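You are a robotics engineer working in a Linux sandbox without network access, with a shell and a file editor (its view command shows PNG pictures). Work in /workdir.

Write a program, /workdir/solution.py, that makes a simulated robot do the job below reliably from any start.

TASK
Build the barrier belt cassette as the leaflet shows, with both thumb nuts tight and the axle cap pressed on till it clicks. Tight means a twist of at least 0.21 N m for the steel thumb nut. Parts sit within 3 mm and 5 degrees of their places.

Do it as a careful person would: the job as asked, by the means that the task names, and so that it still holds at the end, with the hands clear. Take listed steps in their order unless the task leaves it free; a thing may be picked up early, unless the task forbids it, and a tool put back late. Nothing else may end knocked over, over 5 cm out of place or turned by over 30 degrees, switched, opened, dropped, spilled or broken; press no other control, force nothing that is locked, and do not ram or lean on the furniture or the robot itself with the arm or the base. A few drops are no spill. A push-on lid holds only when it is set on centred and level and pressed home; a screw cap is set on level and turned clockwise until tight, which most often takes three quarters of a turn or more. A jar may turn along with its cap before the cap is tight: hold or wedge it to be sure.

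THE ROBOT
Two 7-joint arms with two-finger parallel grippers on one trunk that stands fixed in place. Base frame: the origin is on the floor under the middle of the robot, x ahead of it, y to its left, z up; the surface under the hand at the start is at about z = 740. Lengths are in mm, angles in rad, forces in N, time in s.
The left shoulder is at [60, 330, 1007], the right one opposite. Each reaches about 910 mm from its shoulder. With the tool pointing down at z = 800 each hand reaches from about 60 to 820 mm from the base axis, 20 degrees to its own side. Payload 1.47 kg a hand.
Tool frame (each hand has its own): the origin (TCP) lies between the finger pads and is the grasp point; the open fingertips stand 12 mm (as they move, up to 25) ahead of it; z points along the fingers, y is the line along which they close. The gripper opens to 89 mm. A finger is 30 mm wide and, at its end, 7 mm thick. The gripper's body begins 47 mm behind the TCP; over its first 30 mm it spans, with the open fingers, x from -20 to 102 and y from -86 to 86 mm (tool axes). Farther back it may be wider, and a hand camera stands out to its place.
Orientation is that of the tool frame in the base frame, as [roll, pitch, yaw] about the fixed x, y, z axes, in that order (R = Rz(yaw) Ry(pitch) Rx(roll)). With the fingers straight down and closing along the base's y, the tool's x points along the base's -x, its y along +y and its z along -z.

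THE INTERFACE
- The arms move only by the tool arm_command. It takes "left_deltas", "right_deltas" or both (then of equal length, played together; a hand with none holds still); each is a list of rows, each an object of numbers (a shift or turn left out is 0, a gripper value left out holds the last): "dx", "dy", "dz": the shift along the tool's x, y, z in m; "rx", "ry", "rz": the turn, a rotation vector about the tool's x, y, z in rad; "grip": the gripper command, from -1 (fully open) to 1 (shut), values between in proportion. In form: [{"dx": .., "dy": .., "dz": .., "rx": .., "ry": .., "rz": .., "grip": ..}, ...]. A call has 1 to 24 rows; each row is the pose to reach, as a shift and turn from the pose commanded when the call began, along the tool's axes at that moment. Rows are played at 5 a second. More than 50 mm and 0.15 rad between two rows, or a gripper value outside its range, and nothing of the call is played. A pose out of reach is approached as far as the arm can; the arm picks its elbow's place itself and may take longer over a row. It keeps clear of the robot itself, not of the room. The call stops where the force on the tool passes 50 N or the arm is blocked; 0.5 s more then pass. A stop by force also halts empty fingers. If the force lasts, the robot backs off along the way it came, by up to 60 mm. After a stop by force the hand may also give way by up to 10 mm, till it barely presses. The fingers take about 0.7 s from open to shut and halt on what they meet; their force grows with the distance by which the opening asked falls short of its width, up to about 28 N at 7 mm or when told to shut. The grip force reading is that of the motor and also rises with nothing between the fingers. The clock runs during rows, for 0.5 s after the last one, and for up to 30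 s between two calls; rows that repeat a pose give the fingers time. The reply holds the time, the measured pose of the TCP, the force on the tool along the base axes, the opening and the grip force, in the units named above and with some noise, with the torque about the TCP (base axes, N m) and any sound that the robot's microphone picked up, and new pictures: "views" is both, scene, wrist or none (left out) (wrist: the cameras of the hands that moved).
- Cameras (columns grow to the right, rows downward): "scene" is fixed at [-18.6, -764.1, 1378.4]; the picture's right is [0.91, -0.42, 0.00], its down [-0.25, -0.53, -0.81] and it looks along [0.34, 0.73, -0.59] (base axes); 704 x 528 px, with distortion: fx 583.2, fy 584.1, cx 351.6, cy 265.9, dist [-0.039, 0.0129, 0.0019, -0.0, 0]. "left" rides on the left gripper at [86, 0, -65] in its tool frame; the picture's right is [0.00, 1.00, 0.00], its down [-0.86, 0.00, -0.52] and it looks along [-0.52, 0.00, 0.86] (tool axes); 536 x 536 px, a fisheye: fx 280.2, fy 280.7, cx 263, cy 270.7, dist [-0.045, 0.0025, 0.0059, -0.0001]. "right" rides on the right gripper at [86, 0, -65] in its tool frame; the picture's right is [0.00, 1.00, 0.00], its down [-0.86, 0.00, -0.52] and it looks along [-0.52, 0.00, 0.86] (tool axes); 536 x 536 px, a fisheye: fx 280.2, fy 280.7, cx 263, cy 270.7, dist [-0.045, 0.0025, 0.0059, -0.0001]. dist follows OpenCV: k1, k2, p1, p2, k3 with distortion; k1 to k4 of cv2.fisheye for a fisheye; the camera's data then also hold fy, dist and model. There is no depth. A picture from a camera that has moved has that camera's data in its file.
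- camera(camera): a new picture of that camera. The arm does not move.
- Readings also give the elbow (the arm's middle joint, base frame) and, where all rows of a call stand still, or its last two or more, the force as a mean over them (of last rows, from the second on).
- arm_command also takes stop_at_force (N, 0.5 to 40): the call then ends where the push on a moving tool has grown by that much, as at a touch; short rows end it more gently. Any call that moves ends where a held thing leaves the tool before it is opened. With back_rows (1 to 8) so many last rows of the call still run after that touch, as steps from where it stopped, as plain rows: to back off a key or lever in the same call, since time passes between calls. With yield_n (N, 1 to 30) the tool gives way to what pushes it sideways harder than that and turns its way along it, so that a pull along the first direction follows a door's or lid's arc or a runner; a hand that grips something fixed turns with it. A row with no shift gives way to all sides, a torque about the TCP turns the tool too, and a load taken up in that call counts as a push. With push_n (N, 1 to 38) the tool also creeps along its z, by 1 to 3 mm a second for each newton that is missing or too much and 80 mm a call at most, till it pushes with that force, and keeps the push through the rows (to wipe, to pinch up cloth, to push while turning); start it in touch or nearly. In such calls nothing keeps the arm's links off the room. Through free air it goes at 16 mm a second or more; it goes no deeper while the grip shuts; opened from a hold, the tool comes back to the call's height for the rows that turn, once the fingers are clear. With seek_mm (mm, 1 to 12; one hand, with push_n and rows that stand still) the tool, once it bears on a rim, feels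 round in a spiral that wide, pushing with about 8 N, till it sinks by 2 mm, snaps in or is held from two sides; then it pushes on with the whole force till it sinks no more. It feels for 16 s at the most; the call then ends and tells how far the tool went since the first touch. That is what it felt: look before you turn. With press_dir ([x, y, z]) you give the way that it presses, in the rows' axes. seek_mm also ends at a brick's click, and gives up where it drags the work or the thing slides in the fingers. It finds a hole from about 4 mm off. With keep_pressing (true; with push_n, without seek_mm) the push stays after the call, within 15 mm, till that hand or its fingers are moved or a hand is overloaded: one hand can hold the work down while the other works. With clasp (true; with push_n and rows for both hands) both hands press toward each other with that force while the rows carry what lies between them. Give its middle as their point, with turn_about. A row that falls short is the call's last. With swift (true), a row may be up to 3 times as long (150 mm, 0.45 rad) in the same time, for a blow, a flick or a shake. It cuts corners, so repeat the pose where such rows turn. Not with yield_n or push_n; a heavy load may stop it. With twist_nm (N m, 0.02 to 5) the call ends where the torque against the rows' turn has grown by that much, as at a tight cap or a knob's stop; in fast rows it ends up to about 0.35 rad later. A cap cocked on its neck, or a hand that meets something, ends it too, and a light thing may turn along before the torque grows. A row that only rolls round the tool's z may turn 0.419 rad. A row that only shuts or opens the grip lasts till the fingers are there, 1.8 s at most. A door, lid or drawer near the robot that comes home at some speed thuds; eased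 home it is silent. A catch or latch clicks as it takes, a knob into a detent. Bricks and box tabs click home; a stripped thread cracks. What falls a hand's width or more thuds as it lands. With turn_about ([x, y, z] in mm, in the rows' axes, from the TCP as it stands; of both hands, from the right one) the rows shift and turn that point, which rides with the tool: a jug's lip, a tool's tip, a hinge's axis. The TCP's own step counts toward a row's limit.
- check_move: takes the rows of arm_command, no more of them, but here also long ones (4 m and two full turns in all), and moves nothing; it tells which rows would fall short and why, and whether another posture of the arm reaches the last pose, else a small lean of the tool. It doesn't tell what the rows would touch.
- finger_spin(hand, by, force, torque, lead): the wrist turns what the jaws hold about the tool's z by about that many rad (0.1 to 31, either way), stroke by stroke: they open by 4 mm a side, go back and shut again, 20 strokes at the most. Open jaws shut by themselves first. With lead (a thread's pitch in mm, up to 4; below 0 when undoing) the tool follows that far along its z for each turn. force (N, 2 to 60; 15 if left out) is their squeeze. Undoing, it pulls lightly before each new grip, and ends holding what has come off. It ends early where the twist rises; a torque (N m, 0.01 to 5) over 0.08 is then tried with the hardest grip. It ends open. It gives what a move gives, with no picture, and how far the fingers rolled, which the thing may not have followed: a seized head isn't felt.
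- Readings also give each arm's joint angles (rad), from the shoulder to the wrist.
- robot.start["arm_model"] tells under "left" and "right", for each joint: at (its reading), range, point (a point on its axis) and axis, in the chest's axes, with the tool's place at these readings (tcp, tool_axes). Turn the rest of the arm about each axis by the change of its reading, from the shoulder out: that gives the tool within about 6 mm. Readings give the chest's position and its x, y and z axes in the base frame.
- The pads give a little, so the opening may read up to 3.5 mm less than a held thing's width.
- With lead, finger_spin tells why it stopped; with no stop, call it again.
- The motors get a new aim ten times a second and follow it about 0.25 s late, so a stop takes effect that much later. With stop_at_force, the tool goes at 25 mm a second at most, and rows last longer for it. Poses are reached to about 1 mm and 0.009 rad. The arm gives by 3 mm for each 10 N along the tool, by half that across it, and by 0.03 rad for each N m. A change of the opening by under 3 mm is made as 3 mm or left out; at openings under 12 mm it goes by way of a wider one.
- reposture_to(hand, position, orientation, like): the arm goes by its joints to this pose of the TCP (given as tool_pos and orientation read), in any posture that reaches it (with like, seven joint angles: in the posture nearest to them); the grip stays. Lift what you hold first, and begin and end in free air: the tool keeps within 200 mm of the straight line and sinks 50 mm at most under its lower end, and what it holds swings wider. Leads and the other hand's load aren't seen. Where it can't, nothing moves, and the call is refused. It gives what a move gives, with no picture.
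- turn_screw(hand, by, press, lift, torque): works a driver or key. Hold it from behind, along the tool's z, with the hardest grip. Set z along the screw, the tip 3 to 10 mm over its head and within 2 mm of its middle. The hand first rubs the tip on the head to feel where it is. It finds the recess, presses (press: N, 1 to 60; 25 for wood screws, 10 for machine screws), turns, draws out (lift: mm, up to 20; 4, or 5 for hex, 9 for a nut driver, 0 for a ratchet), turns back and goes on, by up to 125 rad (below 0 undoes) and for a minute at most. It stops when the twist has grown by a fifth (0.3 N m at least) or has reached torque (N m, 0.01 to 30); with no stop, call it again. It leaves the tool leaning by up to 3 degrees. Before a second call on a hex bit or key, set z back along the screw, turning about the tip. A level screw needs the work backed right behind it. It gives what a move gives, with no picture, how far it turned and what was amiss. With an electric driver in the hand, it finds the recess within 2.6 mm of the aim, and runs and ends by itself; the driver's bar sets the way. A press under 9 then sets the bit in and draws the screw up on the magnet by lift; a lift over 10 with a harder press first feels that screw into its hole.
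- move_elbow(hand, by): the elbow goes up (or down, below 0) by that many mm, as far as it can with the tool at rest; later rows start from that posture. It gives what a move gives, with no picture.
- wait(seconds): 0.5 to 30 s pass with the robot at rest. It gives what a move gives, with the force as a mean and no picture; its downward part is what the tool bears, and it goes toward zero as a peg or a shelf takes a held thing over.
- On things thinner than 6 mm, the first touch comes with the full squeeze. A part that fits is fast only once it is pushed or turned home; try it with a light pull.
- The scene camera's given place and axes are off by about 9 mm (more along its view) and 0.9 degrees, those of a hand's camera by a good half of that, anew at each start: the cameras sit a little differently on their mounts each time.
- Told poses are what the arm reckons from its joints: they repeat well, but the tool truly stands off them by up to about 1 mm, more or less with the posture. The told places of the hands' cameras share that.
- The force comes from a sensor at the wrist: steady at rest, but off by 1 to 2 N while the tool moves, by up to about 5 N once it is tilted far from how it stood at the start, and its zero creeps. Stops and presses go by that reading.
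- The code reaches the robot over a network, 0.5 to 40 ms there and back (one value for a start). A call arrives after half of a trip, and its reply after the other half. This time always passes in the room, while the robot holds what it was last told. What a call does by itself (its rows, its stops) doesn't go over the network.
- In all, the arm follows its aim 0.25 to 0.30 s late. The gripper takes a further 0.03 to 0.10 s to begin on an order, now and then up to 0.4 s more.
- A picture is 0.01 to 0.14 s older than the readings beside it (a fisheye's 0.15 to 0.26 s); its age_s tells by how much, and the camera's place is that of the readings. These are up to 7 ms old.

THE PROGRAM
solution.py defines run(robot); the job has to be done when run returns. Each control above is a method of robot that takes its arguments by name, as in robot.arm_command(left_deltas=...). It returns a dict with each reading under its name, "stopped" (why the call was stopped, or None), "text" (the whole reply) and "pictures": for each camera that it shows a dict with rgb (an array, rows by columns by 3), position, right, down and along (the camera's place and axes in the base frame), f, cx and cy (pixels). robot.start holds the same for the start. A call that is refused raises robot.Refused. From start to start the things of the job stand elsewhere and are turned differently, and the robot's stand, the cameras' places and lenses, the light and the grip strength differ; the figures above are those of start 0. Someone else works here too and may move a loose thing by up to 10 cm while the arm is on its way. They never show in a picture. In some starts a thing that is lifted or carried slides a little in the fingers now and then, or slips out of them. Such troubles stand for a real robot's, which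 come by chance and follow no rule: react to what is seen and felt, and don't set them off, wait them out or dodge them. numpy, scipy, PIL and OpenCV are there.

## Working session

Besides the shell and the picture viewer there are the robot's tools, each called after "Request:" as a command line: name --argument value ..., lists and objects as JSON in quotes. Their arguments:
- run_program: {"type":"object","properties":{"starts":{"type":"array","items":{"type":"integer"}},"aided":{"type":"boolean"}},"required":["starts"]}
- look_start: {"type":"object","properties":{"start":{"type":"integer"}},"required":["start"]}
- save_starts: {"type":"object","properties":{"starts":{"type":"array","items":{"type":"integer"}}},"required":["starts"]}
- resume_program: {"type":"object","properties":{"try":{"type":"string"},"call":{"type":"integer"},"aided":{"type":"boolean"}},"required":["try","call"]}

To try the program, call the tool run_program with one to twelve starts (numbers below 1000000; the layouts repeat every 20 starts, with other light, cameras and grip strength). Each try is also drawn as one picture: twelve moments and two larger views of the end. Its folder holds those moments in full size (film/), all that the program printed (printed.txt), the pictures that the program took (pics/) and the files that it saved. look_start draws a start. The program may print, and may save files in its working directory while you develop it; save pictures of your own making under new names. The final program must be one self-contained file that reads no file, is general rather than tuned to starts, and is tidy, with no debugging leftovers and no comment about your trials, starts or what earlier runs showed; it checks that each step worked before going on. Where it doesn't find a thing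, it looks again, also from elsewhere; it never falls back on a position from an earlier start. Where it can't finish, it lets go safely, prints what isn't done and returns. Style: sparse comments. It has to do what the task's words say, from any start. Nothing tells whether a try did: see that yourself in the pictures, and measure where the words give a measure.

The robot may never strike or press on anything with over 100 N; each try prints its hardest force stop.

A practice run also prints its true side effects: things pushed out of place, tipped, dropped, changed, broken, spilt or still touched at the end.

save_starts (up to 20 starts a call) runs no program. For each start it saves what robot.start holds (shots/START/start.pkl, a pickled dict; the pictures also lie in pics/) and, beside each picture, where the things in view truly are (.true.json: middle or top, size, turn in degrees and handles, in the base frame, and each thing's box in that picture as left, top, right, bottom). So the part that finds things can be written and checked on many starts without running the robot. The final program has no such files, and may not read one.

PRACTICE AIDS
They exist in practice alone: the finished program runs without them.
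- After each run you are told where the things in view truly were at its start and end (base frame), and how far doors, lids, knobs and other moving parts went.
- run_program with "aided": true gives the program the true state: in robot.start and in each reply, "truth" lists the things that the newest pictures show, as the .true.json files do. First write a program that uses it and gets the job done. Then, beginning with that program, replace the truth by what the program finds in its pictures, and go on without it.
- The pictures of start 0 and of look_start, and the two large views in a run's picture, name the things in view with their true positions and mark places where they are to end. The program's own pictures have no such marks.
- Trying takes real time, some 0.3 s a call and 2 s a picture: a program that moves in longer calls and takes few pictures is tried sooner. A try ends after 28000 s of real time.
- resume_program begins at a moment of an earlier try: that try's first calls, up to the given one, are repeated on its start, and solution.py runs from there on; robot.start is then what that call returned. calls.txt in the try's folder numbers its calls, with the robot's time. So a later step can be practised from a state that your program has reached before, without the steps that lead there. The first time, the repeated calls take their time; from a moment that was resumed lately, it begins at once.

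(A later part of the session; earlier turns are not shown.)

```bash
cd /workdir && cat src/d_bench.py
```

```text
# The parts and their places

Hold = namedtuple('Hold', 'tool width')


def grasp(width, tip, turn=0, tilt=0, roll=0, off=0):
    """The tool's pose on a part, with the fingertips at a height over the part's foot. Angles in degrees."""
    lean = spin(x=deg(roll)) @ spin(y=deg(tilt))
    return Hold(flat(0, 0, deg(turn), tip) @ DOWN @ lean @ shift(-off, 0, -tip_reach(width)), width)


Kind = namedtuple('Kind', 'turns foot merit holds')
ROUND = 24
KINDS = {
    'pad': Kind(2, 0, 0.6, [grasp(20, 5), grasp(12, 5, 90)]),
    'bush': Kind(ROUND, 0, 1.35, [grasp(23.8, 2)]),
    'drum': Kind(ROUND, 0, 0.8, [grasp(54, 2)]),
    'roller': Kind(ROUND, 12, 0.9, [grasp(16.6, 64)]),
    'spool': Kind(ROUND, 0, 0.6, [grasp(55.5, 35)]),
    'pillar': Kind(ROUND, 12, 0.9, [grasp(15.6, 64)]),
    'panel': Kind(2, 12, 0.5, [grasp(4, 71)]),
    'lid': Kind(4, 0, 0.8, [grasp(31.4, 7.5, turn) for turn in (0, 30, 60)]),
    'nut': Kind(ROUND, 0, 1.2, [grasp(29, 3)]),
    'cap': Kind(ROUND, 0, 0.8, [grasp(22, 2)]),
}

Step = namedtuple('Step', 'kind seat entry hold', defaults=[None])
STEPS = [
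    # The hand only fits between the rods if it takes a pad across its corners.
    Step('pad', shift(25, 0, PLATE), POCKET_TOP, grasp(23.3, 9.5, 32, 11, 2.4, -1)),
    Step('pad', shift(-25, 0, PLATE), POCKET_TOP, grasp(23.3, 10, 147, 9.45, -2.4, -0.3)),
    Step('bush', shift(z=PLATE), AXLE_TOP),
    Step('drum', shift(z=26), AXLE_TOP),
    *(Step('roller', shift(*at, PLATE), PIN_TOP) for at in PINS),
    Step('spool', shift(z=39.5), AXLE_TOP),
    Step('bush', shift(z=89.5), AXLE_TOP),
    *(Step('pillar', shift(*at, PLATE), STUD_TOP if at in STUDS else ROD_TOP) for at in CORNERS),
    *(Step('panel', raised(slot, PLATE), SLOT_TOP) for slot in SLOTS),
    Step('lid', shift(z=105.5), AXLE_TOP - 1),
    *(Step('nut', shift(*at, 111.5), STUD_TOP) for at in STUDS),
    Step('cap', shift(z=125.5), AXLE_TOP),
]


@dataclass(eq=False)
class Thing:
    kind: str
    pose: np.ndarray
    merit: float = 0.0

    @property
    def shape(self):
        return SHAPES[self.kind]

    @property
    def cloud(self):
        return carry(self.pose, WHOLE_SHAPES[self.kind].cloud)

    @property
    def ready(self):
        """Whether it stands as the parts do at the start."""
        levels = (0, PLATE) if self.kind in ('roller', 'pillar') else (KINDS[self.kind].foot,)
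        return self.pose[2, 2] > 0.999 and any(abs(self.pose[2, 3] - level) < 1 for level in levels)


def sight(view, kind, around, reach, others=(), count=6):
    """The parts of a kind that a view seems to show, the surest first; a merit over 1 is a find."""
    shape, (turns, _, merit, _) = SHAPES[kind], KINDS[kind]
    yaws = [0] if turns == ROUND else np.arange(0, TURN / turns, deg(15 if kind == 'pad' else 5))
    things = []
    for pose, score in candidates(view, shape, around, reach, yaws, count=count):
        pose, support = refine(view, shape, pose, others, (3, 3, 0.1 if turns < ROUND else 1e-4, 0.3), (2.5, 1.5))
        score *= support * colour_match(view, shape, pose, others) / merit
        things.append(Thing(kind, at_height(pose, around[2, 3]), score))
    return sorted(things, key=lambda thing: -thing.merit)


def overlap(a, b):
    """Whether two sightings claim the same room."""
    return any(np.hypot(*(one.cloud[:, :2] - other.pose[:2, 3]).T).min() < 14 for one, other in ((a, b), (b, a)))


CELLS = np.stack(np.meshgrid(np.arange(100.0, 900, 10), np.arange(-800.0, 700, 10), indexing='ij'), -1)


def carve(views):
    """Points on whatever stands on or beside the table, which is all room through which no view saw the table,
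    and which cells of the table are clear."""
    grid = np.pad(CELLS, ((0, 0), (0, 0), (0, 1)))[:, :, None] + np.outer(np.arange(0, 260, 20), (0, 0, 1))
    free = np.zeros(grid.shape[:3], bool)
    for view in views:
        ground = np.maximum(view.colours['table'], view.colours['brown']) > 0.5
        ground = ndimage.binary_opening(ground, iterations=2).astype(np.float32)
        free |= sample(ground, view.project(grid)) > 0.5
    before_table = (np.cumsum(free[:, :, 0], axis=0) == 0) & free[:, :, 0].any(0)
    solid = (np.cumsum(free, axis=2) == 0) & ~before_table[..., None]
    return grid[solid & ~ndimage.binary_erosion(solid, border_value=1)], free[:, :, 0]


def stands_under(things):
    """The peg board and the panel stand, as (shape, pose), from the parts on them."""
    stands = []
    for kinds, board, holder in ((('roller', 'pillar'), block(80, 55, PLATE), post(3.5, 32)),
                                 (('panel',), block(75, 48, PLATE), block(43, 7, STAND_TOP))):
        poses = [thing.pose for thing in things if thing.kind in kinds]
        if len(poses) > 1:
            places = np.array([pose[:2, 3] for pose in poses])
            x, y = np.linalg.svd(places - places.mean(0))[2][0]
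            stands.append((Shape([board], []), flat(*places.mean(0), np.arctan2(y, x))))
            stands += [(Shape([holder], []), at_height(pose, 0)) for pose in poses]
    return stands


class Bench:
    """What is known about the table: the loose parts, the cassette so far, and the rest."""

    def __init__(self):
        self.things, self.stands, self.clutter, self.table = [], [], np.zeros((0, 3)), None
        self.base, self.built, self.todo = None, SHAPES['base'], list(STEPS)

    def register(self, views):
        """Takes in the parts that views show."""
        seen = []
        for view, kind in product(views, KINDS):
            middle = shift(*view.eye[:2, 3] - 50 * view.hand[:2, 0], KINDS[kind].foot)
            seen += [thing for thing in sight(view, kind, middle, 230) if thing.merit > 0.8]
        for thing in sorted(seen, key=lambda thing: -thing.merit):
            if self.lacks(thing.kind) and apart(thing.pose, self.base) > 65 and not any(
                    overlap(thing, other) for other in self.things):
                self.things.append(thing)
        self.stands = stands_under(self.things)

    def stock(self, kind):
        return [thing for thing in self.things if thing.kind == kind]

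    def lacks(self, kind):
        return len(self.stock(kind)) < sum(step.kind == kind for step in self.todo)

    def forget(self, thing):
        self.things = [other for other in self.things if other is not thing]

    def map_clutter(self, views):
        points, clear = carve(views)
        known = cKDTree(np.vstack([carry(self.base, self.built.cloud)] + [thing.cloud for thing in self.things])[:, :2])
        self.clutter = points[known.query(points[:, :2])[0] > 24]
        self.table = clear | (known.query(CELLS)[0] <= 24)

    def known(self, but=None):
        """All that is known by its shape, as (shape, pose)."""
        return [(thing.shape, thing.pose) for thing in self.things if thing is not but] + [(self.built, self.base)] + self.stands

    def obstacles(self, but):
        return np.vstack([carry(pose, shape.cloud) for shape, pose in self.known(but)] + [self.clutter])

    def free_spots(self, thing):
        """Places on the table with their room to spare round a part."""
        spots = CELLS[::2, ::2].reshape(-1, 2)
        to_edge = 10 * ndimage.distance_transform_edt(np.pad(self.table, 1))[1:-1:2, 1:-1:2].ravel()
        room = np.minimum(to_edge, cKDTree(self.obstacles(thing)[:, :2]).query(spots)[0])
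        room -= np.hypot(*thing.shape.cloud[:, :2].T).max()
        return spots[room > 15], room[room > 15]

    def free_slots(self, thing):
        """The poses that a panel can take in the stand."""
        slots = [raised(pose, PLATE) for shape, pose in self.stands if shape.height == STAND_TOP]
        slots = [slot for slot in slots if all(apart(slot, other.pose) > 20 for other in self.things if other is not thing)]
        return [slot @ spin(z=turn) for slot in slots for turn in (0, np.pi)]

    def around(self, thing):
        """The things near one, as (shape, pose)."""
        return [(shape, pose) for shape, pose in self.known(thing) if shape.rims and apart(pose, thing.pose) < 220]

    def room(self, tool, gaps, others):
        """A rating of the room that the hand has at a pose."""
        points = np.vstack([np.zeros((0, 3))] + [carry(pose, shape.cloud) for shape, pose in others])
        return (2 * min(12, *(clearance(tool, gap, points) for gap in gaps))
                + min(20, clearance(tool, max(gaps), self.clutter)))

    def follow(self, thing, view):
        """Corrects a part's pose from a view. Returns whether it is still about where it was."""
        others, turns = self.around(thing), KINDS[thing.kind].turns
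        near = sight(view, thing.kind, thing.pose, 24, others, 2)[0].pose
        turn = (yaw_of(near) - yaw_of(thing.pose) + np.pi / turns) % (TURN / turns) - np.pi / turns
        starts = thing.pose, shift(*near[:3, 3]) @ spin(z=yaw_of(thing.pose) + turn * (turns < ROUND))
        spread = 3, 3, 0.05 if turns < ROUND else 1e-4, 0.3
        pose, support = max((refine(view, thing.shape, start, others, spread) for start in starts), key=lambda found: found[1])
        colour = colour_match(view, thing.shape, pose, others)
        log('  follow', pose, support, colour)  #DEV
        if support < 0.45 or colour < 0.3:
            return False
        thing.pose = at_height(pose, thing.pose[2, 3])
        return True

    def follow_base(self, view, others=()):
        """Corrects the base's pose from a view. Returns whether it was seen."""
        pose, support = refine(view, self.built, self.base, others, (3, 3, 0.03, 0.6))
        if support < 0.5:
            log('  base?', pose, support)  #DEV
            yaws = yaw_of(self.base) + deg(np.arange(-44, 45, 4))
            pose = candidates(view, self.built, self.base, 120, yaws, count=1)[0][0]
            pose, support = refine(view, self.built, pose, others, (3, 3, 0.05, 0.6))
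        if support < 0.5:
            return False
        bare = Shape(self.built.solids, SHAPES['base'].rims, SHAPES['base'].flanks)
        self.base, own = refine(view, bare, pose, others, (1, 1, 0.01, 0.3), (1.5, 1.5))
        log('  base', pose, support, self.base, own)  #DEV
        return True

    def follow_seat(self, view, seat, others):
        """Corrects the base's pose from close by, so that it is right at one seat whatever the camera's tilt."""
        def place(values):
            return self.base @ seat @ nudge(values) @ inverse(seat)
        values, support = fit([Sighting(view, self.built, place, others)], (1.5, 1.5, 1, 0.006, 0.006, 0.01))
        log('  seat', values * (1, 1, 1, 57, 57, 57), support)  #DEV
        if support[0] > 0.5:
            self.base = place(values * (1, 1, 1, 0, 0, 1))

    def follow_held(self, view, kind, held):
        """A part's pose in the fingers, from a view. It can slide and turn between them, but not leave their middle."""
        pivot = shift(z=tip_reach(view.gap) - 5)

        def moved(values):
            return pivot @ nudge(values) @ inverse(pivot) @ held

        sighting = Sighting(view, HELD_SHAPES[kind], lambda values: view.hand @ moved(values), [(self.built, self.base)])
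        twist = {'pad': 0.01, 'lid': 0.03}.get(kind, 0.003)
        values, support = fit([sighting], (1.2, 0.5, 2 if kind == 'panel' else 0.1, 0.003, 0.005, twist), (5, 4, 2.5, 1.5, 1.5))
        log('  held', values * (1, 1, 1, 57, 57, 57), support)  #DEV
        if kind == 'pad':
            # The hand has no room to make up for a pad's tilt.
            change = inverse(held) @ moved(values)
            return held @ flat(*change[:2, 3], yaw_of(change), change[2, 3])
        return moved(values * (1, 1, 1, 0, 1, kind == 'lid'))

    def seated(self, step, view):
        shape = SHAPES[step.kind]
        seat, others = self.base @ step.seat, [(self.built, self.base)]
        pose, support = refine(view, shape, seat, others, (0.6, 0.6, 0.03, 2))
        colour = colour_match(view, Shape([], [], spots=shape.spots[:1]), pose, others)
        log('  seated', inverse(seat) @ pose, support, colour)  #DEV
        return support > 0.4 and colour > 0.4 and abs(pose[2, 3] - seat[2, 3]) < 4

    def tick_off(self, step):
        self.built += SHAPES[step.kind].moved(step.seat)
        self.todo = [other for other in self.todo if other is not step]
```

```bash
cd /workdir && cat src/c_arm.py src/d_search.py
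```

```text
# Arms

UPPER_ARM, FOREARM = 297.7, 351.2


class Arm:
    def __init__(self, robot, side, readings):
        self.robot, self.side, self.readings = robot, side, readings
        self.sign = 1 if side == 'left' else -1
        self.shoulder = np.array([60.0, 330.0 * self.sign])
        self.mount, self.aside = np.eye(4), 380.0
        self.resync()

    def read(self, name):
        return np.array(self.readings[f'{self.side}_{name}'], float)

    @property
    def pose(self):
        pose = shift(*self.read('tool_pos') - (0, 0, TABLE_Z))
        pose[:3, :3] = Rotation.from_euler('xyz', self.read('orientation')).as_matrix()
        return pose

    @property
    def gap(self):
        return float(self.read('finger_gap'))

    @property
    def force(self):
        """The force on the tool along its own axes."""
        return self.read('contact_force') @ self.pose[:3, :3]

    @property
    def torque(self):
        return self.read('torque') @ self.pose[:3, :3]

    def call(self, name, **arguments):
        reply = getattr(self.robot, name)(**arguments)
        self.readings.update(reply)
        return reply

    def resync(self):
        self.aim, self.samples = self.pose, 1

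    def look(self):
        self.play([self.aim])
        picture = self.call('camera', camera=self.side)['pictures'][self.side]
        return View(picture, self)

    def reach(self, pose):
        """How far out from the shoulder the wrist stands."""
        return float(np.hypot(*(carry(pose, (0, 0, -247))[:2] - self.shoulder)))

    def bearing(self, pose):
        x, y = pose[:2, 3] - self.shoulder
        return np.arctan2(y, x)

    def roll(self, pose):
        """The wrist's turn, counted from its dead zone where the camera faces the shoulder."""
        return (yaw_of(pose) - self.bearing(pose)) % TURN

    def posture(self, pose):
        """Joint angles for an upright tool at a pose, with the elbow straight over the line to it."""
        out, up = self.reach(pose) - 76, carry(pose, (0, 0, -247))[2] - 267
        span = np.clip(np.hypot(out, up), 100, UPPER_ARM + FOREARM - 1)
        lift, bend = (np.arccos((UPPER_ARM ** 2 + a ** 2 - b ** 2) / (2 * UPPER_ARM * a))
                      for a, b in ((span, FOREARM), (FOREARM, span)))
        lean, fold = np.arctan2(out, up) - lift - 0.177, np.pi - bend + 0.399
        return [-self.sign * self.bearing(pose), lean, 0, fold, 0, np.pi - lean - fold, self.sign * (self.roll(pose) - np.pi)]

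    def strain(self, pose):
        """How awkward a place is: too far, too near, or with the elbow out sideways, where there may be a wall."""
        reach, (turn, lean, *_) = self.reach(pose), self.posture(at_height(pose, 210))
        elbow = -UPPER_ARM * np.sin(lean) * np.sin(turn) * (lean < 0)
        return 0.3 * max(0, reach - 620, 240 - reach) + max(0, 185 - reach) + max(0, elbow - 45)

    def awkwardness(self, tool):
        """The strain of a tool pose, with the wrist's turn and the tool's lean counted in."""
        margin, lean = np.degrees(np.pi - abs(self.roll(tool) - np.pi)), np.hypot(*tool[:2, 2])
        outward = tool[:2, 2] @ (np.cos(self.bearing(tool)), np.sin(self.bearing(tool)))
        twist = 0.2 * max(0, (100 if self.reach(tool) < 260 or lean > 0.3 else 60) - margin) + 2 * max(0, 12 - margin)
        return self.strain(tool) + twist + 60 * max(0, outward - 0.35)

    def rolled(self, pose, roll):
        """The pose, turned about the upright to a roll."""
        return shift(*pose[:3, 3]) @ spin(z=roll - self.roll(pose)) @ shift(*-pose[:3, 3]) @ pose

    def play(self, poses, gap=None, **options):
        """Plays poses as rows. Returns whether the arm got to the last one."""
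        for first in range(0, len(poses), 24):
            part, rows = poses[first:first + 24], []
            for pose in part:
                six = six_of(inverse(self.aim) @ pose) / (1000, 1000, 1000, 1, 1, 1)
                rows.append(dict(zip(('dx', 'dy', 'dz', 'rx', 'ry', 'rz'), map(float, six))))
                if gap is not None:
                    rows[-1]['grip'] = float(np.clip(1 - 2 * gap / FULL_GAP, -1, 1))
            reply = self.call('arm_command', **{f'{self.side}_deltas': rows}, **options)
            miss = six_of(inverse(part[-1]) @ self.pose)
            if reply['stopped'] or 'now the measured one' in reply['text']:
                self.resync()
            else:
                self.aim = part[-1]
                if np.linalg.norm(self.read('contact_force')) < 3:
                    self.samples = min(self.samples + 1, 6)
                    self.aim = self.aim @ nudge(miss / self.samples)
            if reply['stopped'] or np.linalg.norm(miss[:3]) > 6 or np.linalg.norm(miss[3:]) > 0.06:
                return False
        return True

    def path(self, start, goal, step=36.0):
        """A line that bows away from the shoulder and whose turn keeps out of the wrist's dead zone."""
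        turn = self.roll(goal) + self.bearing(goal) - self.roll(start) - self.bearing(start)
        direct = (turn + np.pi) % TURN - np.pi
        turn = direct if abs(direct) < 0.2 else turn
        rest = six_of(inverse(spin(z=turn) @ start) @ goal)[3:]
        way = goal[:3, 3] - start[:3, 3]
        radii = [np.hypot(*(pose[:2, 3] - self.shoulder)) for pose in (start, goal)]
        length = max(np.linalg.norm(way), max(radii) * abs(self.bearing(goal) - self.bearing(start)))
        count = int(np.ceil(max(1, length / step, (abs(turn) + np.linalg.norm(rest)) / 0.13)))
        poses = []
        for share in np.arange(1, count + 1) / count:
            poses.append(spin(z=turn * share) @ start @ spin(*rest * share))
            poses[-1][:3, 3] = start[:3, 3] + way * share
            out = poses[-1][:2, 3] - self.shoulder
            poses[-1][:2, 3] += out * max(0, min(450, np.interp(share, (0, 1), radii)) / np.hypot(*out) - 1)
        return poses

    def go(self, *goals, step=36.0, gap=None, **options):
        poses = [self.aim]
        for goal in goals:
            poses += self.path(poses[-1], goal, step)
        return self.play(poses[1:] + poses[-1:], gap, **options)

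    def set_gap(self, gap):
        self.play([self.aim] * 2, gap)

    def rise(self, height):
        if self.aim[2, 3] < height - 5:
            self.go(at_height(self.aim, height))

    def swing(self, goal):
        """Goes by the joints into the plain elbow-up posture."""
        try:
            self.call('reposture_to', hand=self.side, position=(goal[:3, 3] + (0, 0, TABLE_Z)).tolist(),
                      orientation=Rotation.from_matrix(goal[:3, :3]).as_euler('xyz').tolist(),
                      like=[float(angle) for angle in self.posture(goal)])
        except self.robot.Refused:
            return self.go(goal)
        self.resync()
        return np.linalg.norm(self.pose[:3, 3] - goal[:3, 3]) < 5

    def park(self):
        return self.swing(flat(390, self.aside * self.sign, np.pi, 400) @ DOWN)


# Finding a part that may lie anywhere and anyhow

VOXEL = 3.0
ONE_WAY_UP = ('nut', 'cap', 'lid')


def middle_of(shape):
    return np.array([0, 0, shape.height / 2])


def core_of(shape):
    """Points a little inside a shape, counted from its middle."""
    points = shape.cloud - middle_of(shape)
    points = points[np.random.default_rng(0).choice(len(points), 60)]
    return points * (1 - 2 / np.maximum(np.abs(points).max(0), 3))


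def flipped(shape, pose):
    return pose @ shift(z=shape.height) @ DOWN


def levelled(shape, pose):
    """The pose of a round part, turned on its own axis till its y is level."""
    return pose @ spin(z=np.arctan2(pose[2, 1], pose[2, 0])) if shape.flanks else pose


def lowest(shape, pose):
    return carry(pose, shape.cloud)[:, 2].min()


def outline_mask(view, things):
    mask = np.zeros(view.image.shape[:2], np.uint8)
    for solids, pose in things:
        for solid in solids:
            pixels = view.project(carry(pose, Shape([solid], []).cloud))
            cv2.fillConvexPoly(mask, cv2.convexHull(pixels.round().astype(np.int32)), 1)
    return cv2.dilate(mask, np.ones((5, 5))) > 0


def evidence(view, colour, size, others):
    """How strongly each pixel speaks for a stray thing of a colour and size."""
    match = view.colours[colour].astype(np.float32)
    wide = cv2.morphologyEx(np.uint8(match > 0.5), cv2.MORPH_OPEN, np.ones((int(1.4 * size),) * 2))
    alike = [(shape.solids, pose) for shape, pose in others if any(name == colour for name, _ in shape.spots)]
    match[outline_mask(view, alike) | (cv2.dilate(wide, np.ones((7, 7))) > 0)] *= 0.5
    match = np.maximum(match, 0.3 * outline_mask(view, [(shape.solids, pose) for shape, pose in others]))
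    match[outline_mask(view, [(gripper(view.gap)[5:-2], view.hand)])] = 0.5
    return cv2.GaussianBlur(match, (0, 0), 1)


def guesses(views, kind, centre, reach, others, table):
    """Poses that put a part where all views show its colour."""
    shape, colour = WHOLE_SHAPES[kind], SHAPES[kind].spots[0][0]
    core, corner = core_of(shape), np.r_[centre[:2, 3] - reach, -2 * VOXEL]
    axes = [np.arange(0, span, VOXEL) for span in (2 * reach, 2 * reach, 170)]
    grid = np.stack(np.meshgrid(*axes, indexing='ij'), -1) + corner
    size = np.median(np.ptp(shape.cloud, axis=0))
    volume = np.mean([sample(evidence(view, colour, size, others), view.project(grid)) for view in views], 0) ** 2
    volume[cKDTree(CELLS[table]).query(grid[:, :, 0, :2])[0] > 15] = 0
    likely = np.nonzero(volume > 0.1)
    for other, pose in others:
        volume[likely] *= depth_in(other.solids, carry(inverse(pose), grid[likely])) < 2

    def score(places, turns):
        points = places[:, None] + core @ turns.as_matrix().transpose(0, 2, 1)
        inside = ndimage.map_coordinates(volume, ((points - corner) / VOXEL).T, order=1)
        return inside.mean(0) - 0.001 * points[:, :, 2].min(1)

    random, count = np.random.default_rng(0), 1500
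    weight = volume.ravel().astype(float) ** 3 + 1e-12
    places = grid.reshape(-1, 3)[random.choice(len(weight), count, p=weight / weight.sum())]
    turns = (Rotation.from_rotvec(np.outer(random.uniform(0, TURN, count), (0, 0, 1)))
             * Rotation.create_group('O')[random.integers(0, 24, count)])
    best = score(places, turns)
    for scale in np.geomspace(1, 0.1, 80):
        tried = places + random.normal(0, 8 * scale, (count, 3))
        turned = Rotation.from_rotvec(random.normal(0, scale * np.array([0.15, 0.15, 0.4]), (count, 3))) * turns
        scores = score(tried, turned)
        better = scores > best + 0.002
        places[better], best[better] = tried[better], scores[better]
        turns = Rotation.from_quat(np.where(better[:, None], turned.as_quat(), turns.as_quat()))
    chosen = []
    for index in np.argsort(-best):
        if len(chosen) < 48 and np.sum(np.linalg.norm(places[chosen] - places[index], axis=1) < 30) < 12:
            chosen.append(index)
    return [nudge(np.r_[places[index], turns[int(index)].as_rotvec()]) @ shift(*-middle_of(shape)) for index in chosen]


def settle(views, kind, pose, others, widths=(6, 4, 2.5, 1.5, 1.5), square=False):
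    """Fits a part in all six ways to several views; or square, as it would rest on a level top."""
    shape, colour = WHOLE_SHAPES[kind], SHAPES[kind].spots[0][0]
    middle, core = shift(*carry(pose, middle_of(shape))), core_of(shape) + middle_of(shape)
    others = [(other, at) for other, at in others if apart(at, pose) < 200]
    hiding = [(other, at) for other, at in others if other.rims]
    views = [view for view in views if view.shows(carry(pose, core), hiding).mean() > 0.5]
    if len(views) < 2:
        return Thing(kind, pose)
    if square:
        pose = levelled(shape, pose)
        axis = np.abs(pose[2, :3]).argmax()
        pose = middle @ righting(pose[:3, axis] * np.sign(pose[2, axis])) @ inverse(middle) @ pose

    def place(values):
        return middle @ nudge(values) @ inverse(middle) @ pose

    lean = 1e-4 if square else 0.15
    values, support = fit([Sighting(view, shape, place, hiding) for view in views], (4, 4, 4, lean, lean, 0.15), widths)
    pose, low = place(values), lowest(shape, place(values))
    match = np.mean([sample(view.colours[colour], view.project(carry(pose, core))).mean() for view in views])
    pose = raised(pose, (0 if low < 6 else PLATE if low < 16 else low) - low)
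    skin = carry(pose, shape.cloud)
    rests = -8 < low and (low < 6 or any(depth_in(other.solids, carry(inverse(at), skin)).max() > -4 for other, at in others))
    free = np.all([depth_in(other.solids, carry(inverse(at), carry(pose, core))) < 1.5 for other, at in hiding], 0).mean()
    merit = support.sum() / (len(views) + 0.5) * min(1, 0.3 + match) * free ** 2
    thing = Thing(kind, pose, merit * (1 if rests else 0.5) + 0.05 * square)
    thing.info = support.mean(), match, rests, free, len(views), square, low  #DEV
    return thing


def search(views, kind, centre, reach, others, table, hints=()):
    """The likeliest place of a part that is none of the other things."""
    starts = list(hints) + guesses(views, kind, centre, reach, others, table)
    for view, level in product(views[:2], (0, PLATE)):
        starts += [thing.pose for thing in sight(view, kind, at_height(centre, level), reach, others, 3)]
    finds = sorted((settle(views, kind, pose, others) for pose in starts), key=lambda thing: -thing.merit)[:3]
    shape = WHOLE_SHAPES[kind]
    finds = [settle(views, kind, pose, others, (3, 2, 1.5, 1.5), square)
             for thing in finds for pose in (thing.pose, flipped(shape, thing.pose)) for square in (False, True)]
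    best = max(finds, key=lambda thing: thing.merit)
    if best.pose[2, 2] < 0 and kind not in ONE_WAY_UP:
        best.pose = flipped(shape, best.pose)
    return best


# Taking a stray part up and standing it right

Regrip = namedtuple('Regrip', 'rating tool width rest')
PLAY = 8.0


def contacts(points, tips):
    """For each place of the fingertip: the length of the patch of points that its pad covers, their share, their middle."""
    points = points[::len(points) // 120 + 1]
    offsets = points[None] - tips[:, None]
    covered = (np.abs(offsets[..., 0]) < 13.5) & (np.abs(offsets[..., 2] + 13) < 12.8)
    weight = covered / np.maximum(covered.sum(1, keepdims=True), 1)
    middle = weight @ points
    return np.sqrt(12 * (weight @ points ** 2 - middle ** 2).sum(1).clip(0)), covered.mean(1), middle[:, ::2]


def pinches(thing):
    """Tool poses with level fingers that grip a part, as (rating, tools, width) for each way of turning the hand."""
    shape = WHOLE_SHAPES[thing.kind]
    pose = levelled(shape, thing.pose)
    skin = carry(pose, Shape(shape.solids[:1], []).skin(1.5))
    x, y, _ = pose[:3, np.abs(pose[2, :3]).argmin()]
    for yaw, tilt in product(np.arctan2(y, x) + np.arange(24) * TURN / 24, deg(np.arange(-45, 61, 15))):
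        axes = flat(0, 0, yaw) @ DOWN @ spin(y=tilt)
        points = skin @ axes[:3, :3]
        low, high = points.min(0), points.max(0)
        width = high[1] - low[1]
        if width > FULL_GAP - PLAY:
            continue
        tips = np.array(list(product(np.linspace(low[0] - 12, high[0] + 12, 21), [(low[1] + high[1]) / 2],
                                     np.linspace(low[2] + 2, high[2] + 10, 25))))
        (left, share, here), (right, _, there) = (contacts(points[np.abs(points[:, 1] - side[1]) < 0.8], tips)
                                                  for side in (low, high))
        patch, skew = np.minimum(left, right), np.linalg.norm(here - there, axis=1) / width
        tools = np.tile(axes, (len(tips), 1, 1))
        tools[:, :3, 3] = (tips - (0, 0, tip_reach(width))) @ axes[:3, :3].T
        over_table = tools[:, 2, 3] + min((hand_corners(gap) @ axes[2, :3]).min() for gap in (width, width + PLAY))
        good = (patch > 4) & (skew < 0.33) & (over_table > 0.2)
        rating = 2 * np.minimum(patch, 14) + 12 * share + 2 * np.minimum(over_table, 2) - 30 * skew - 9 * abs(tilt)
        if good.any():
            yield rating[good], tools[good], width


def regrips(thing):
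    """Ways to take a part and set it down, the best first: upright if a quarter turn does it, else a step nearer."""
    shape, found = WHOLE_SHAPES[thing.kind], []
    points, axis = thing.cloud, thing.pose[:3, 2]
    for rating, tools, width in pinches(thing):
        axes = tools[0, :3, :3]
        ups = [(axis, 60, shape.height < 20), (np.array([0, 0, 1.0]), 0, True)]
        if thing.kind not in ONE_WAY_UP:
            ups.append((-axis, 60, shape.height < 20))
        elif axis[2] < -0.5:
            ups += [(side * np.cross(axis, axes[:, 1]), 40, True) for side in (-1, 1)]
        for up, gain, may_fall in ups:
            up = up / np.linalg.norm(up)
            x, y, z = up @ axes
            tilt = np.arctan2(x, -z)
            if abs(y) > 0.35 or not deg(-48) < tilt < deg(77):
                continue
            spare = tools[:, :3, 3] @ up + (hand_corners(width) @ (x, y, z)).min() - (points @ up).min() - 1
            total = rating + gain - 7 * tilt ** 2 - 30 * abs(y) + np.interp(spare, (-8, 0, 60), (-16, 0, 6))
            total[spare < -8 * may_fall] = -1000
            rest = righting(up) @ shift(*-carry(thing.pose, middle_of(shape))) @ thing.pose
            rest = raised(rest, -lowest(shape, rest))
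            ranks = np.argsort(-total)[:np.sum(total > -500)]
            found += [Regrip(total[index], tools[index], width, rest)
                      for index in ranks[np.unique(np.geomspace(1, len(ranks), 10).astype(int)) - 1]] if len(ranks) else []
    return sorted(found, key=lambda regrip: -regrip.rating)
```

```bash
cd /workdir && cat src/b_vision.py src/dev.py; cat lg; cat ed.py lab.py
```

```text
# Vision

def ramp(value, zero, one):
    return np.clip((value - zero) / (one - zero), 0, 1)


def sample(image, pixels):
    rows = pixels.reshape(len(pixels), -1, 2).astype(np.float32)
    values = cv2.remap(image, rows, None, cv2.INTER_LINEAR)
    return values.reshape(pixels.shape[:-1] + image.shape[2:])


class View:
    """One picture of a hand camera."""

    def __init__(self, picture, arm):
        self.arm, self.hand, self.gap = arm, arm.pose, arm.gap
        self.told = shift(*np.subtract(picture['position'], (0, 0, TABLE_Z)))
        axes = np.array([picture['right'], picture['down'], picture['along']], float).T
        self.told[:3, :3] = Rotation.from_matrix(axes).as_matrix()
        self.focal = np.array([picture['f'], picture['fy']])
        self.centre = np.array([picture['cx'], picture['cy']])
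        self.lens = np.r_[picture['dist'][::-1], 1]
        self.image = cv2.GaussianBlur(np.asarray(picture['rgb'], np.float32), (0, 0), 0.6)
        self.colours = self.classify()

    @property
    def eye(self):
        return self.told @ self.arm.mount

    def classify(self):
        """How well each pixel matches each colour, judged against the table's own."""
        red, green, blue = cv2.split(np.log(cv2.GaussianBlur(self.image, (0, 0), 0.7) + 8))
        warm, cool, light = red - green, blue - green, np.maximum(red, green)
        table = (warm < -0.13) & (cool - warm > 0.1) & (cool < 0.2) & (light > 4)
        if table.sum() < 500:
            raise Failed('the table is not in view')
        teal = np.median(warm[table])
        warm, cool, light = warm - teal, cool - np.median(cool[table]), light - np.median(light[table])
        return {
            'table': ramp(warm, 0.18, 0.11) * ramp(np.abs(cool), 0.17, 0.09) * ramp(light, -0.9, -0.7),
            'grey': ramp(warm, 0.1, 0.18) * ramp(warm, 0.5, 0.4) * ramp(np.abs(cool), 0.2, 0.13) * ramp(light, -0.7, -0.5),
            'brown': ramp(warm, 0.34, 0.44) * ramp(warm, 0.9, 0.8) * ramp(cool, -0.1, -0.17) * ramp(cool, -0.58, -0.45),
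            'yellow': ramp(cool, -0.35, -0.5),
            'red': ramp(warm, 0.75, 0.95),
            'blue': ramp(cool, 0.15, 0.28),
            'dark': ramp(light, -0.1, -0.5),
        }

    def pixels(self, seen):
        """Projects points given in the camera's frame."""
        off = np.hypot(seen[..., 0], seen[..., 1]) + 1e-9
        angle = np.arctan2(off, seen[..., 2])
        return seen[..., :2] * (angle * np.polyval(self.lens, angle ** 2) / off)[..., None] * self.focal + self.centre

    def project(self, points):
        return self.pixels(carry(inverse(self.eye), points))

    def inside(self, pixels):
        size = self.image.shape[0]
        return (np.abs(pixels - size / 2).max(-1) < size / 2 - 5) & (np.linalg.norm(pixels - size / 2, axis=-1) < 0.53 * size)

    def shows(self, points, things=()):
        """Which points are in the picture and hidden neither by the hand nor by the (shape, pose) things."""
        eye = self.eye[:3, 3]
        shown = self.inside(self.project(points))
        for solids, pose, margin in [(gripper(self.gap)[:-2], self.hand, 0.8)] + [
                (shape.solids, pose, -0.15) for shape, pose in things]:
            local = inverse(pose)
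            shown &= ~blocked(carry(local, points), carry(local, eye), solids, margin)
        return shown

    def nearest_edges(self, seen, width):
        """For model edges in the camera's frame: the picture's edge next to each, its normal, and if there is one."""
        at = self.pixels(seen[:, :3])
        along = self.pixels(seen[:, :3] + 0.1 * seen[:, 3:]) - at
        along /= np.linalg.norm(along, axis=1, keepdims=True) + 1e-9
        across = along[:, ::-1] * (-1, 1)
        offsets = np.arange(-width - 1.5, width + 1.51, 0.25)
        lanes = at[:, None] + offsets[:, None] * across[:, None]
        profile = sum(sample(self.image, lanes + step * along[:, None]) for step in (-1, 0, 1)) / 3
        slope = np.linalg.norm(profile[:, 6:] - profile[:, :-6], axis=2)
        before, middle, after = slope[:, :-2], slope[:, 1:-1], slope[:, 2:]
        offsets = offsets[4:-4]
        merit = ((middle >= before) & (middle > after)) * middle * np.exp(-0.5 * (offsets / width) ** 2)
        best = np.arange(len(at)), merit.argmax(1)
        bend = np.minimum(before[best] - 2 * middle[best] + after[best], -1e-6)
        offset = offsets[best[1]] + 0.125 * np.clip((before[best] - after[best]) / bend, -2, 2)
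        return at + offset[:, None] * across, across, merit.max(1) > 11


Sighting = namedtuple('Sighting', 'view shape place others', defaults=[()])


def fit(sightings, spread, widths=(4, 2.5, 1.5, 1.5), start=None):
    """Fits values, with the given spread about zero, so that each sighting's shape at place(values) lies on
    the picture's edges. Returns them and, for each sighting, the share of its edges that were found."""
    spread = np.array(spread, float)
    values = np.zeros(len(spread)) if start is None else np.array(start, float)
    for width in widths:
        pairs = []
        for view, shape, place, others in sightings:
            pose = place(values)
            edges = shape.edges(carry(inverse(pose), view.eye[:3, 3]))
            edges = edges[view.shows(carry(pose, edges[:, :3]), [(shape, pose), *others])]
            if len(edges) < 6:
                return values, np.zeros(len(sightings))
            lens = inverse(view.eye)
            pairs.append((view, place, lens, edges[:, :3], *view.nearest_edges(move_edges(lens @ pose, edges), width)))

        def misses(trial):
            return [((view.pixels(carry(lens @ place(trial), points)) - target) * across).sum(1)
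                    for view, place, lens, points, target, across, _ in pairs]

        found = np.concatenate([pair[-1] for pair in pairs])
        miss = np.concatenate(misses(values))
        slopes = np.array([np.concatenate(misses(values + step)) - miss for step in np.diag(spread * 0.01)]).T / 0.01
        change = np.zeros(len(values))
        for scale in np.geomspace(width, max(0.35, width / 6), 6):
            weight = found / (1 + ((miss + slopes @ change) / scale) ** 2) / max(0.6, width / 3) ** 2
            change = -np.linalg.solve(slopes.T @ (weight[:, None] * slopes) + np.eye(len(values)),
                                      slopes.T @ (weight * miss) + values / spread)
        values = values + change * spread
    return values, np.array([np.mean(pair[-1] & (np.abs(miss) < 0.9)) for pair, miss in zip(pairs, misses(values))])


def refine(view, shape, pose, others=(), spread=(5, 5, 0.1, 0.5), widths=(4, 2.5, 1.5, 1.5)):
    """Fits x, y, yaw and height of a standing thing."""
    def place(values):
        return pose @ flat(*values)
    values, support = fit([Sighting(view, shape, place, others)], spread, widths)
    return place(values), support[0]


def colour_match(view, shape, pose, others=()):
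    """The worst share of a group of the shape's spots that have their colour."""
    shares = [1.0]
    for groups, hiding, unseen in ((shape.spots, others, 0.0), (shape.ground, [(shape, pose), *others], 1.0)):
        for colour, spots in groups:
            points = carry(pose, spots[:, :3])
            points = points[view.shows(points, hiding)]
            enough = len(points) >= len(spots) / 3
            shares.append(sample(view.colours[colour], view.project(points)).mean() if enough else unseen)
    return min(shares)


def candidates(view, shape, around, reach, yaws, step=2.0, count=4):
    """The likeliest poses of a standing shape within reach of a pose, by edge directions and colours."""
    edges = np.vstack(shape.rims)
    edges = edges[np.abs(edges[:, 5]) < 0.5][::len(edges) // 130 + 1]
    spots = shape.spots + shape.ground
    probes = [(None, edges, 1)] + [(colour, points, 1 / len(spots)) for colour, points in spots]
    inner = int(reach / step)
    border = int(max(np.hypot(*points[:, :2].T).max() for _, points, _ in probes) / step) + 2
    axis = np.arange(-inner - border, inner + border + 1) * step
    grid = np.stack(np.meshgrid(axis, axis, [0], indexing='ij'), -1)[:, :, 0] + around[:3, 3]
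    planes, layers = {}, {}

    def layer(z, channel):
        if z not in planes:
            pixels = view.project(grid + (0, 0, z))
            scale = step * view.focal[0] / max(view.eye[2, 3] - around[2, 3] - z, 50)
            image = np.log(sample(cv2.GaussianBlur(view.image, (0, 0), 0.4 * scale), pixels) + 20)
            dx, dy = np.gradient(image, axis=(0, 1))
            tensor = np.dstack([(dx * dx - dy * dy).sum(2), 2 * (dx * dy).sum(2)])
            tensor *= (view.inside(pixels) / ((dx * dx + dy * dy).sum(2) + 0.012))[..., None]
            planes[z] = pixels, cv2.GaussianBlur(tensor, (0, 0), 0.6)
        if (z, channel) not in layers:
            pixels, tensor = planes[z]
            layers[z, channel] = (sample(view.colours[channel], pixels) if channel in view.colours else
                                  tensor @ np.float32([-np.cos(channel * TURN / 12), -np.sin(channel * TURN / 12)]))
        return layers[z, channel]

    scores = np.zeros((len(yaws), 2 * inner + 1, 2 * inner + 1), np.float32)
    for score, yaw in zip(scores, yaws):
        for colour, part, weight in probes:
            total = np.zeros_like(score)
            for x, y, z, tx, ty, _ in move_edges(spin(z=yaw), part):
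                i, j = border + round(x / step), border + round(y / step)
                channel = colour or round(np.arctan2(ty, tx) * 12 / np.pi) % 12
                total += layer(round(z), channel)[i:i + len(score), j:j + len(score)]
            score += total * (weight / len(part))
    best, found = scores.max(0), []
    for _ in range(count):
        i, j = np.unravel_index(best.argmax(), best.shape)
        x, y, z = grid[border + i, border + j]
        found.append((flat(x, y, yaws[scores[:, i, j].argmax()], z), best[i, j]))
        cv2.circle(best, (int(j), int(i)), int(16 / step), -1, -1)
    return found


def best_quarter(views, shape, pose):
    """Settles which way round a nearly square thing stands."""
    turns = [pose @ spin(z=quarter * TURN / 4) for quarter in range(4)]
    return max(turns, key=lambda turned: sum(refine(view, shape, turned, widths=(1.5,))[1] for view in views))


def calibrate(views, far_views, shape, around):
    """Finds how the camera sits on its mount from views of one thing. Returns the thing's pose and support."""
    arm = views[0].arm
    arm.mount = np.eye(4)
    poses = [candidates(view, shape, around, 36, np.arange(120) * TURN / 120, count=1)[0][0] for view in views]
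    poses = [refine(view, shape, pose, spread=(5, 5, 0.05, 10), widths=(5, 4, 3, 2))[0]
             for view, pose in zip(views, poses)]
    terms = np.vstack([np.c_[np.eye(3)[:, :2], -view.told[:3, :3]] for view in views])
    x, y, *offset = np.linalg.lstsq(terms, np.concatenate([pose[:3, 3] for pose in poses]), rcond=None)[0]
    arm.mount = shift(*offset)
    pose = best_quarter(views, shape, flat(x, y, yaw_of(poses[0])))

    def placer(eye):
        return lambda values: eye @ inverse(nudge(values)) @ inverse(eye) @ pose @ flat(*values[6:])

    for used in (views, views + [view for view in far_views if apart(view.eye, pose) < 330]):
        values, support = fit([Sighting(view, shape, placer(view.eye)) for view in used],
                              (3, 3, 3, 0.01, 0.01, 0.01, 3, 3, 0.05), (3, 2, 1.5, 1.5))
        arm.mount, pose = arm.mount @ nudge(values), pose @ flat(*values[6:])
    return pose, support[:len(views)].min()


import pickle, base64, zlib, traceback
np.set_printoptions(precision=2, suppress=True, linewidth=200)
CALLS = [0]


def log(*items):
    out = []
    for i in items:
        if isinstance(i, np.ndarray) and i.shape == (4, 4):
            out.append('(%.1f %.1f %.1f @%.1f)' % (*i[:3, 3], np.degrees(yaw_of(i))))
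        elif isinstance(i, (float, np.floating)):
            out.append('%.2f' % i)
        else:
            out.append(str(i))
    with open('log.txt', 'a') as f:
        f.write('[%d] ' % CALLS[0] + ' '.join(out) + '\n')


_call, _view = Arm.call, View.__init__


def call(self, name, **arguments):
    CALLS[0] += 1
    reply = _call(self, name, **arguments)
    import re
    with open('texts.txt', 'a') as f:
        f.write(''.join(re.sub(r'-?[0-9.]+', '#', l)[:200] + '\n' for l in reply['text'].split('\n') if not l.startswith(('left_', 'right_', 'chest', 'time_s', 'head pan')) and name != 'camera'))
    if name == 'camera' and reply.get('truth'):
        with open('truth.txt', 'a') as f:
            f.write(repr((CALLS[0], reply['truth'])) + '\n')
    if name != 'camera':
        text = ' '.join(l for l in reply['text'].split('\n') if not l.startswith(('left_', 'right_', 'chest', 'time_s', 'head pan', 'stops so far')) and 'joints allow' not in l and 'by as much as was asked; the comm' not in l)
        if text.strip(): log('    >', name, text[:300].replace('; the commanded pose is now the measured one', ''))
    for t in reply.get('truth') or []:
        if np.linalg.norm(np.subtract(t['centre'], self.read('tool_pos'))) < 80 and self.pose[2, 3] > 150 and t['foot_top_z'][0] > 860: log('    true', t['name'], t['centre'], t['foot_top_z'], 'yaw', t['yaw'], 'tilt', t['tilt'])
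    with open('trace.txt', 'a') as f:
        f.write('%d %s %s t%.1f %s gap %.1f F %s T %s %s\n' % (CALLS[0], self.side, name, self.readings['time_s'], self.pose[:3, 3], self.gap, self.read('contact_force'), self.read('torque'), self.read('joint angles')))
    return reply


def view(self, picture, arm):
    with open('views.txt', 'a') as f:
        f.write(repr((CALLS[0], arm.side, arm.gap, arm.pose.tolist(), arm.mount.tolist())) + '\n')
    _view(self, picture, arm)


Arm.call, View.__init__ = call, view


def dump(job):
    b = job.bench
    state = dict(calls=CALLS[0], mounts=[(a.mount, a.aside) for a in job.arms], busy=job.arms.index(job.busy), base=b.base,
                 done=len(STEPS) - len(b.todo), left=[i for i, t in enumerate(STEPS) if any(t is u for u in b.todo)], things=[(t.kind, t.pose, t.merit) for t in b.things], clutter=b.clutter.astype(np.int16), table=b.table, stands=[([tuple(x) for x in sh.solids], p) for sh, p in b.stands])
    pickle.dump(state, open('state%02d.pkl' % state['done'], 'wb'))


def load(job, text):
    s, b = pickle.loads(zlib.decompress(base64.b64decode(text))), job.bench
    CALLS[0] = s['calls']
    for a, m in zip(job.arms, s['mounts']):
        a.mount, a.aside = m
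    job.busy, b.base, b.clutter = job.arms[s['busy']], s['base'], s['clutter'].astype(float)
    b.table, b.stands = s['table'], [(Shape([Solid(*x) for x in sh], []), p) for sh, p in s['stands']]
    b.things = [Thing(*t) for t in s['things']]
    b.todo = [STEPS[i] for i in s['left']]
    for i, step in enumerate(STEPS):
        if i not in s['left']:
            b.built += SHAPES[step.kind].moved(step.seat)


def run(robot):
    job = Job(robot)
    try:
        if STATE:
            load(job, STATE)
        else:
            job.survey()
        while True:
            dump(job)
            if not job.bench.todo or len(STEPS) - len(job.bench.todo) >= UNTIL:
                break
            job.do_next()
        job.clear_away()
    except Exception:
        log(traceback.format_exc()[-700:])
        print('FAILED')
#!/bin/bash
# lg RUN width
for d in runs/$1; do echo "== $d"; sed "s/head pan.*//" $d/log.txt | grep -v '^ \|^Traceback\|^$\|> [a-z_]* *$\|> [a-z_]* *{' | awk '{k=$0; sub(/^\[[0-9]*\]/,"",k); if (k!=p) print; p=k}' | cut -c1-${2:-170}; done
def sub(f,a,b):
    f='/workdir/src/'+f+'.py';s=open(f).read(); assert s.count(a)==1,(f,a,s.count(a)); open(f,'w').write(s.replace(a,b))
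def between(f,a,b,new):
    f='/workdir/src/'+f+'.py';s=open(f).read(); assert s.count(a)==1,(f,a,s.count(a)); i=s.index(a);j=s.index(b,i) if b else len(s); open(f,'w').write(s[:i]+new+s[j:])
import glob,os,json,time,pickle
exec(''.join(open(f'/workdir/src/{n}.py').read() for n in ('a_core','b_shapes','b_vision','c_arm','d_bench','d_search')))
from geo import save
TRUTH=json.load(open('/workdir/truth20.json'))
NOM=shift(86,0,-65);NOM[:3,:3]=Rotation.from_matrix(np.array([[0,1,0],[-.8548,0,-.5189],[-.5189,0,.8548]]).T).as_matrix()
class FakeArm:
    def __init__(s,side): s.side=side;s.mount=np.eye(4);s.gap=88.8;s.pose=np.eye(4)
def views(folder,gap=88.8):
    arms={k:FakeArm(k) for k in ('left','right')};out={'left':[],'right':[]}
    for f in sorted(glob.glob(folder+'/pics/*.png')):
        n=os.path.basename(f)[:-4];side=n.split('_')[1]
        if side=='scene' or n.startswith('000'): continue
        p=json.load(open(f[:-4]+'.json'));p['rgb']=cv2.imread(f)[...,::-1]
        v=View(p,arms[side]);v.hand=v.told@inverse(NOM);v.name=n;out[side].append(v)
    return out
def truth(start,name): return [flat(t['centre'][0],t['centre'][1],deg(t['yaw']),t['foot_top_z'][0]-740) for t in TRUTH[str(start%20)] if t['name'].endswith(name)]
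def show(v,things,s=3,box=None,pad=12):
    P=[]
    for shape,pose in things:
        e=shape.edges(carry(inverse(pose),v.eye[:3,3]));p=carry(pose,e[:,:3]);P.append(v.project(p[v.shows(p,things)]))
    uv=np.vstack(P) if P else np.zeros((0,2))
    if box is None: box=np.r_[np.maximum(uv.min(0)-pad,0),np.minimum(uv.max(0)+pad,535)].astype(int)
    box=np.array(box)
    im=cv2.resize(v.image[box[1]:box[3],box[0]:box[2]].clip(0,255).astype(np.uint8),None,fx=s,fy=s,interpolation=cv2.INTER_CUBIC)
    for p in uv: cv2.circle(im,tuple(int(a) for a in ((p-box[:2]+.5)*s-.5)*16),16,(255,0,255),-1,cv2.LINE_AA,4)
    return im
def tile(ims,name='v/c1.png',cols=4,size=None):
    if size: ims=[cv2.resize(i,None,fx=size/max(i.shape[:2]),fy=size/max(i.shape[:2]),interpolation=cv2.INTER_AREA) for i in ims]
    h=max(i.shape[0] for i in ims);w=max(i.shape[1] for i in ims)
    ims=[np.pad(i,((0,h-i.shape[0]),(0,w-i.shape[1]),(0,0))) for i in ims]
    while len(ims)%cols: ims.append(ims[0]*0)
    save('/workdir/'+name,np.vstack([np.hstack(ims[i:i+cols]) for i in range(0,len(ims),cols)]))
np.set_printoptions(precision=2,suppress=True,linewidth=160)
def run_views(run):
    folder=f'/workdir/runs/{run}' if os.path.isdir(f'/workdir/runs/{run}') else sorted(glob.glob(f'/workdir/runs/{run}*'))[0]
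    meta=[eval(l) for l in open(folder+'/views.txt')]
    files=[f for f in sorted(glob.glob(folder+'/pics/*.png')) if not os.path.basename(f).startswith('000')][-len(meta):]
    out={}
    for (call,side,gap,pose,mount),f in zip(meta,files):
        a=FakeArm(side);a.gap=gap;a.pose=np.array(pose);a.mount=np.array(mount)
        p=json.load(open(f[:-4]+'.json'));p['rgb']=cv2.imread(f)[...,::-1]
        try: out[call]=View(p,a)
        except Failed: print('no table',call)
    return out
def pic(v,box=(0,0,536,536),s=1): return show(v,[],s,box)
def built(n):
    b=SHAPES['base']
    for st in STEPS[:n]: b=b+SHAPES[st.kind].moved(st.seat)
    return b
def ringfit(vs,x,y,r,z,solid):
    sh=Shape([solid],[ring(r,z,24)])
    pl=lambda v: shift(x+v[0],y+v[1],v[2])@np.diag([1+v[3]/r,1+v[3]/r,1,1])
    val,sup=fit([Sighting(v,sh,pl) for v in vs],(2,2,2,1),(2,1.5,1.5,1.5))
    print('   r %.2f z %.2f at %.2f %.2f'%(r+val[3],z+val[2],x+val[0],y+val[1]),sup)
```

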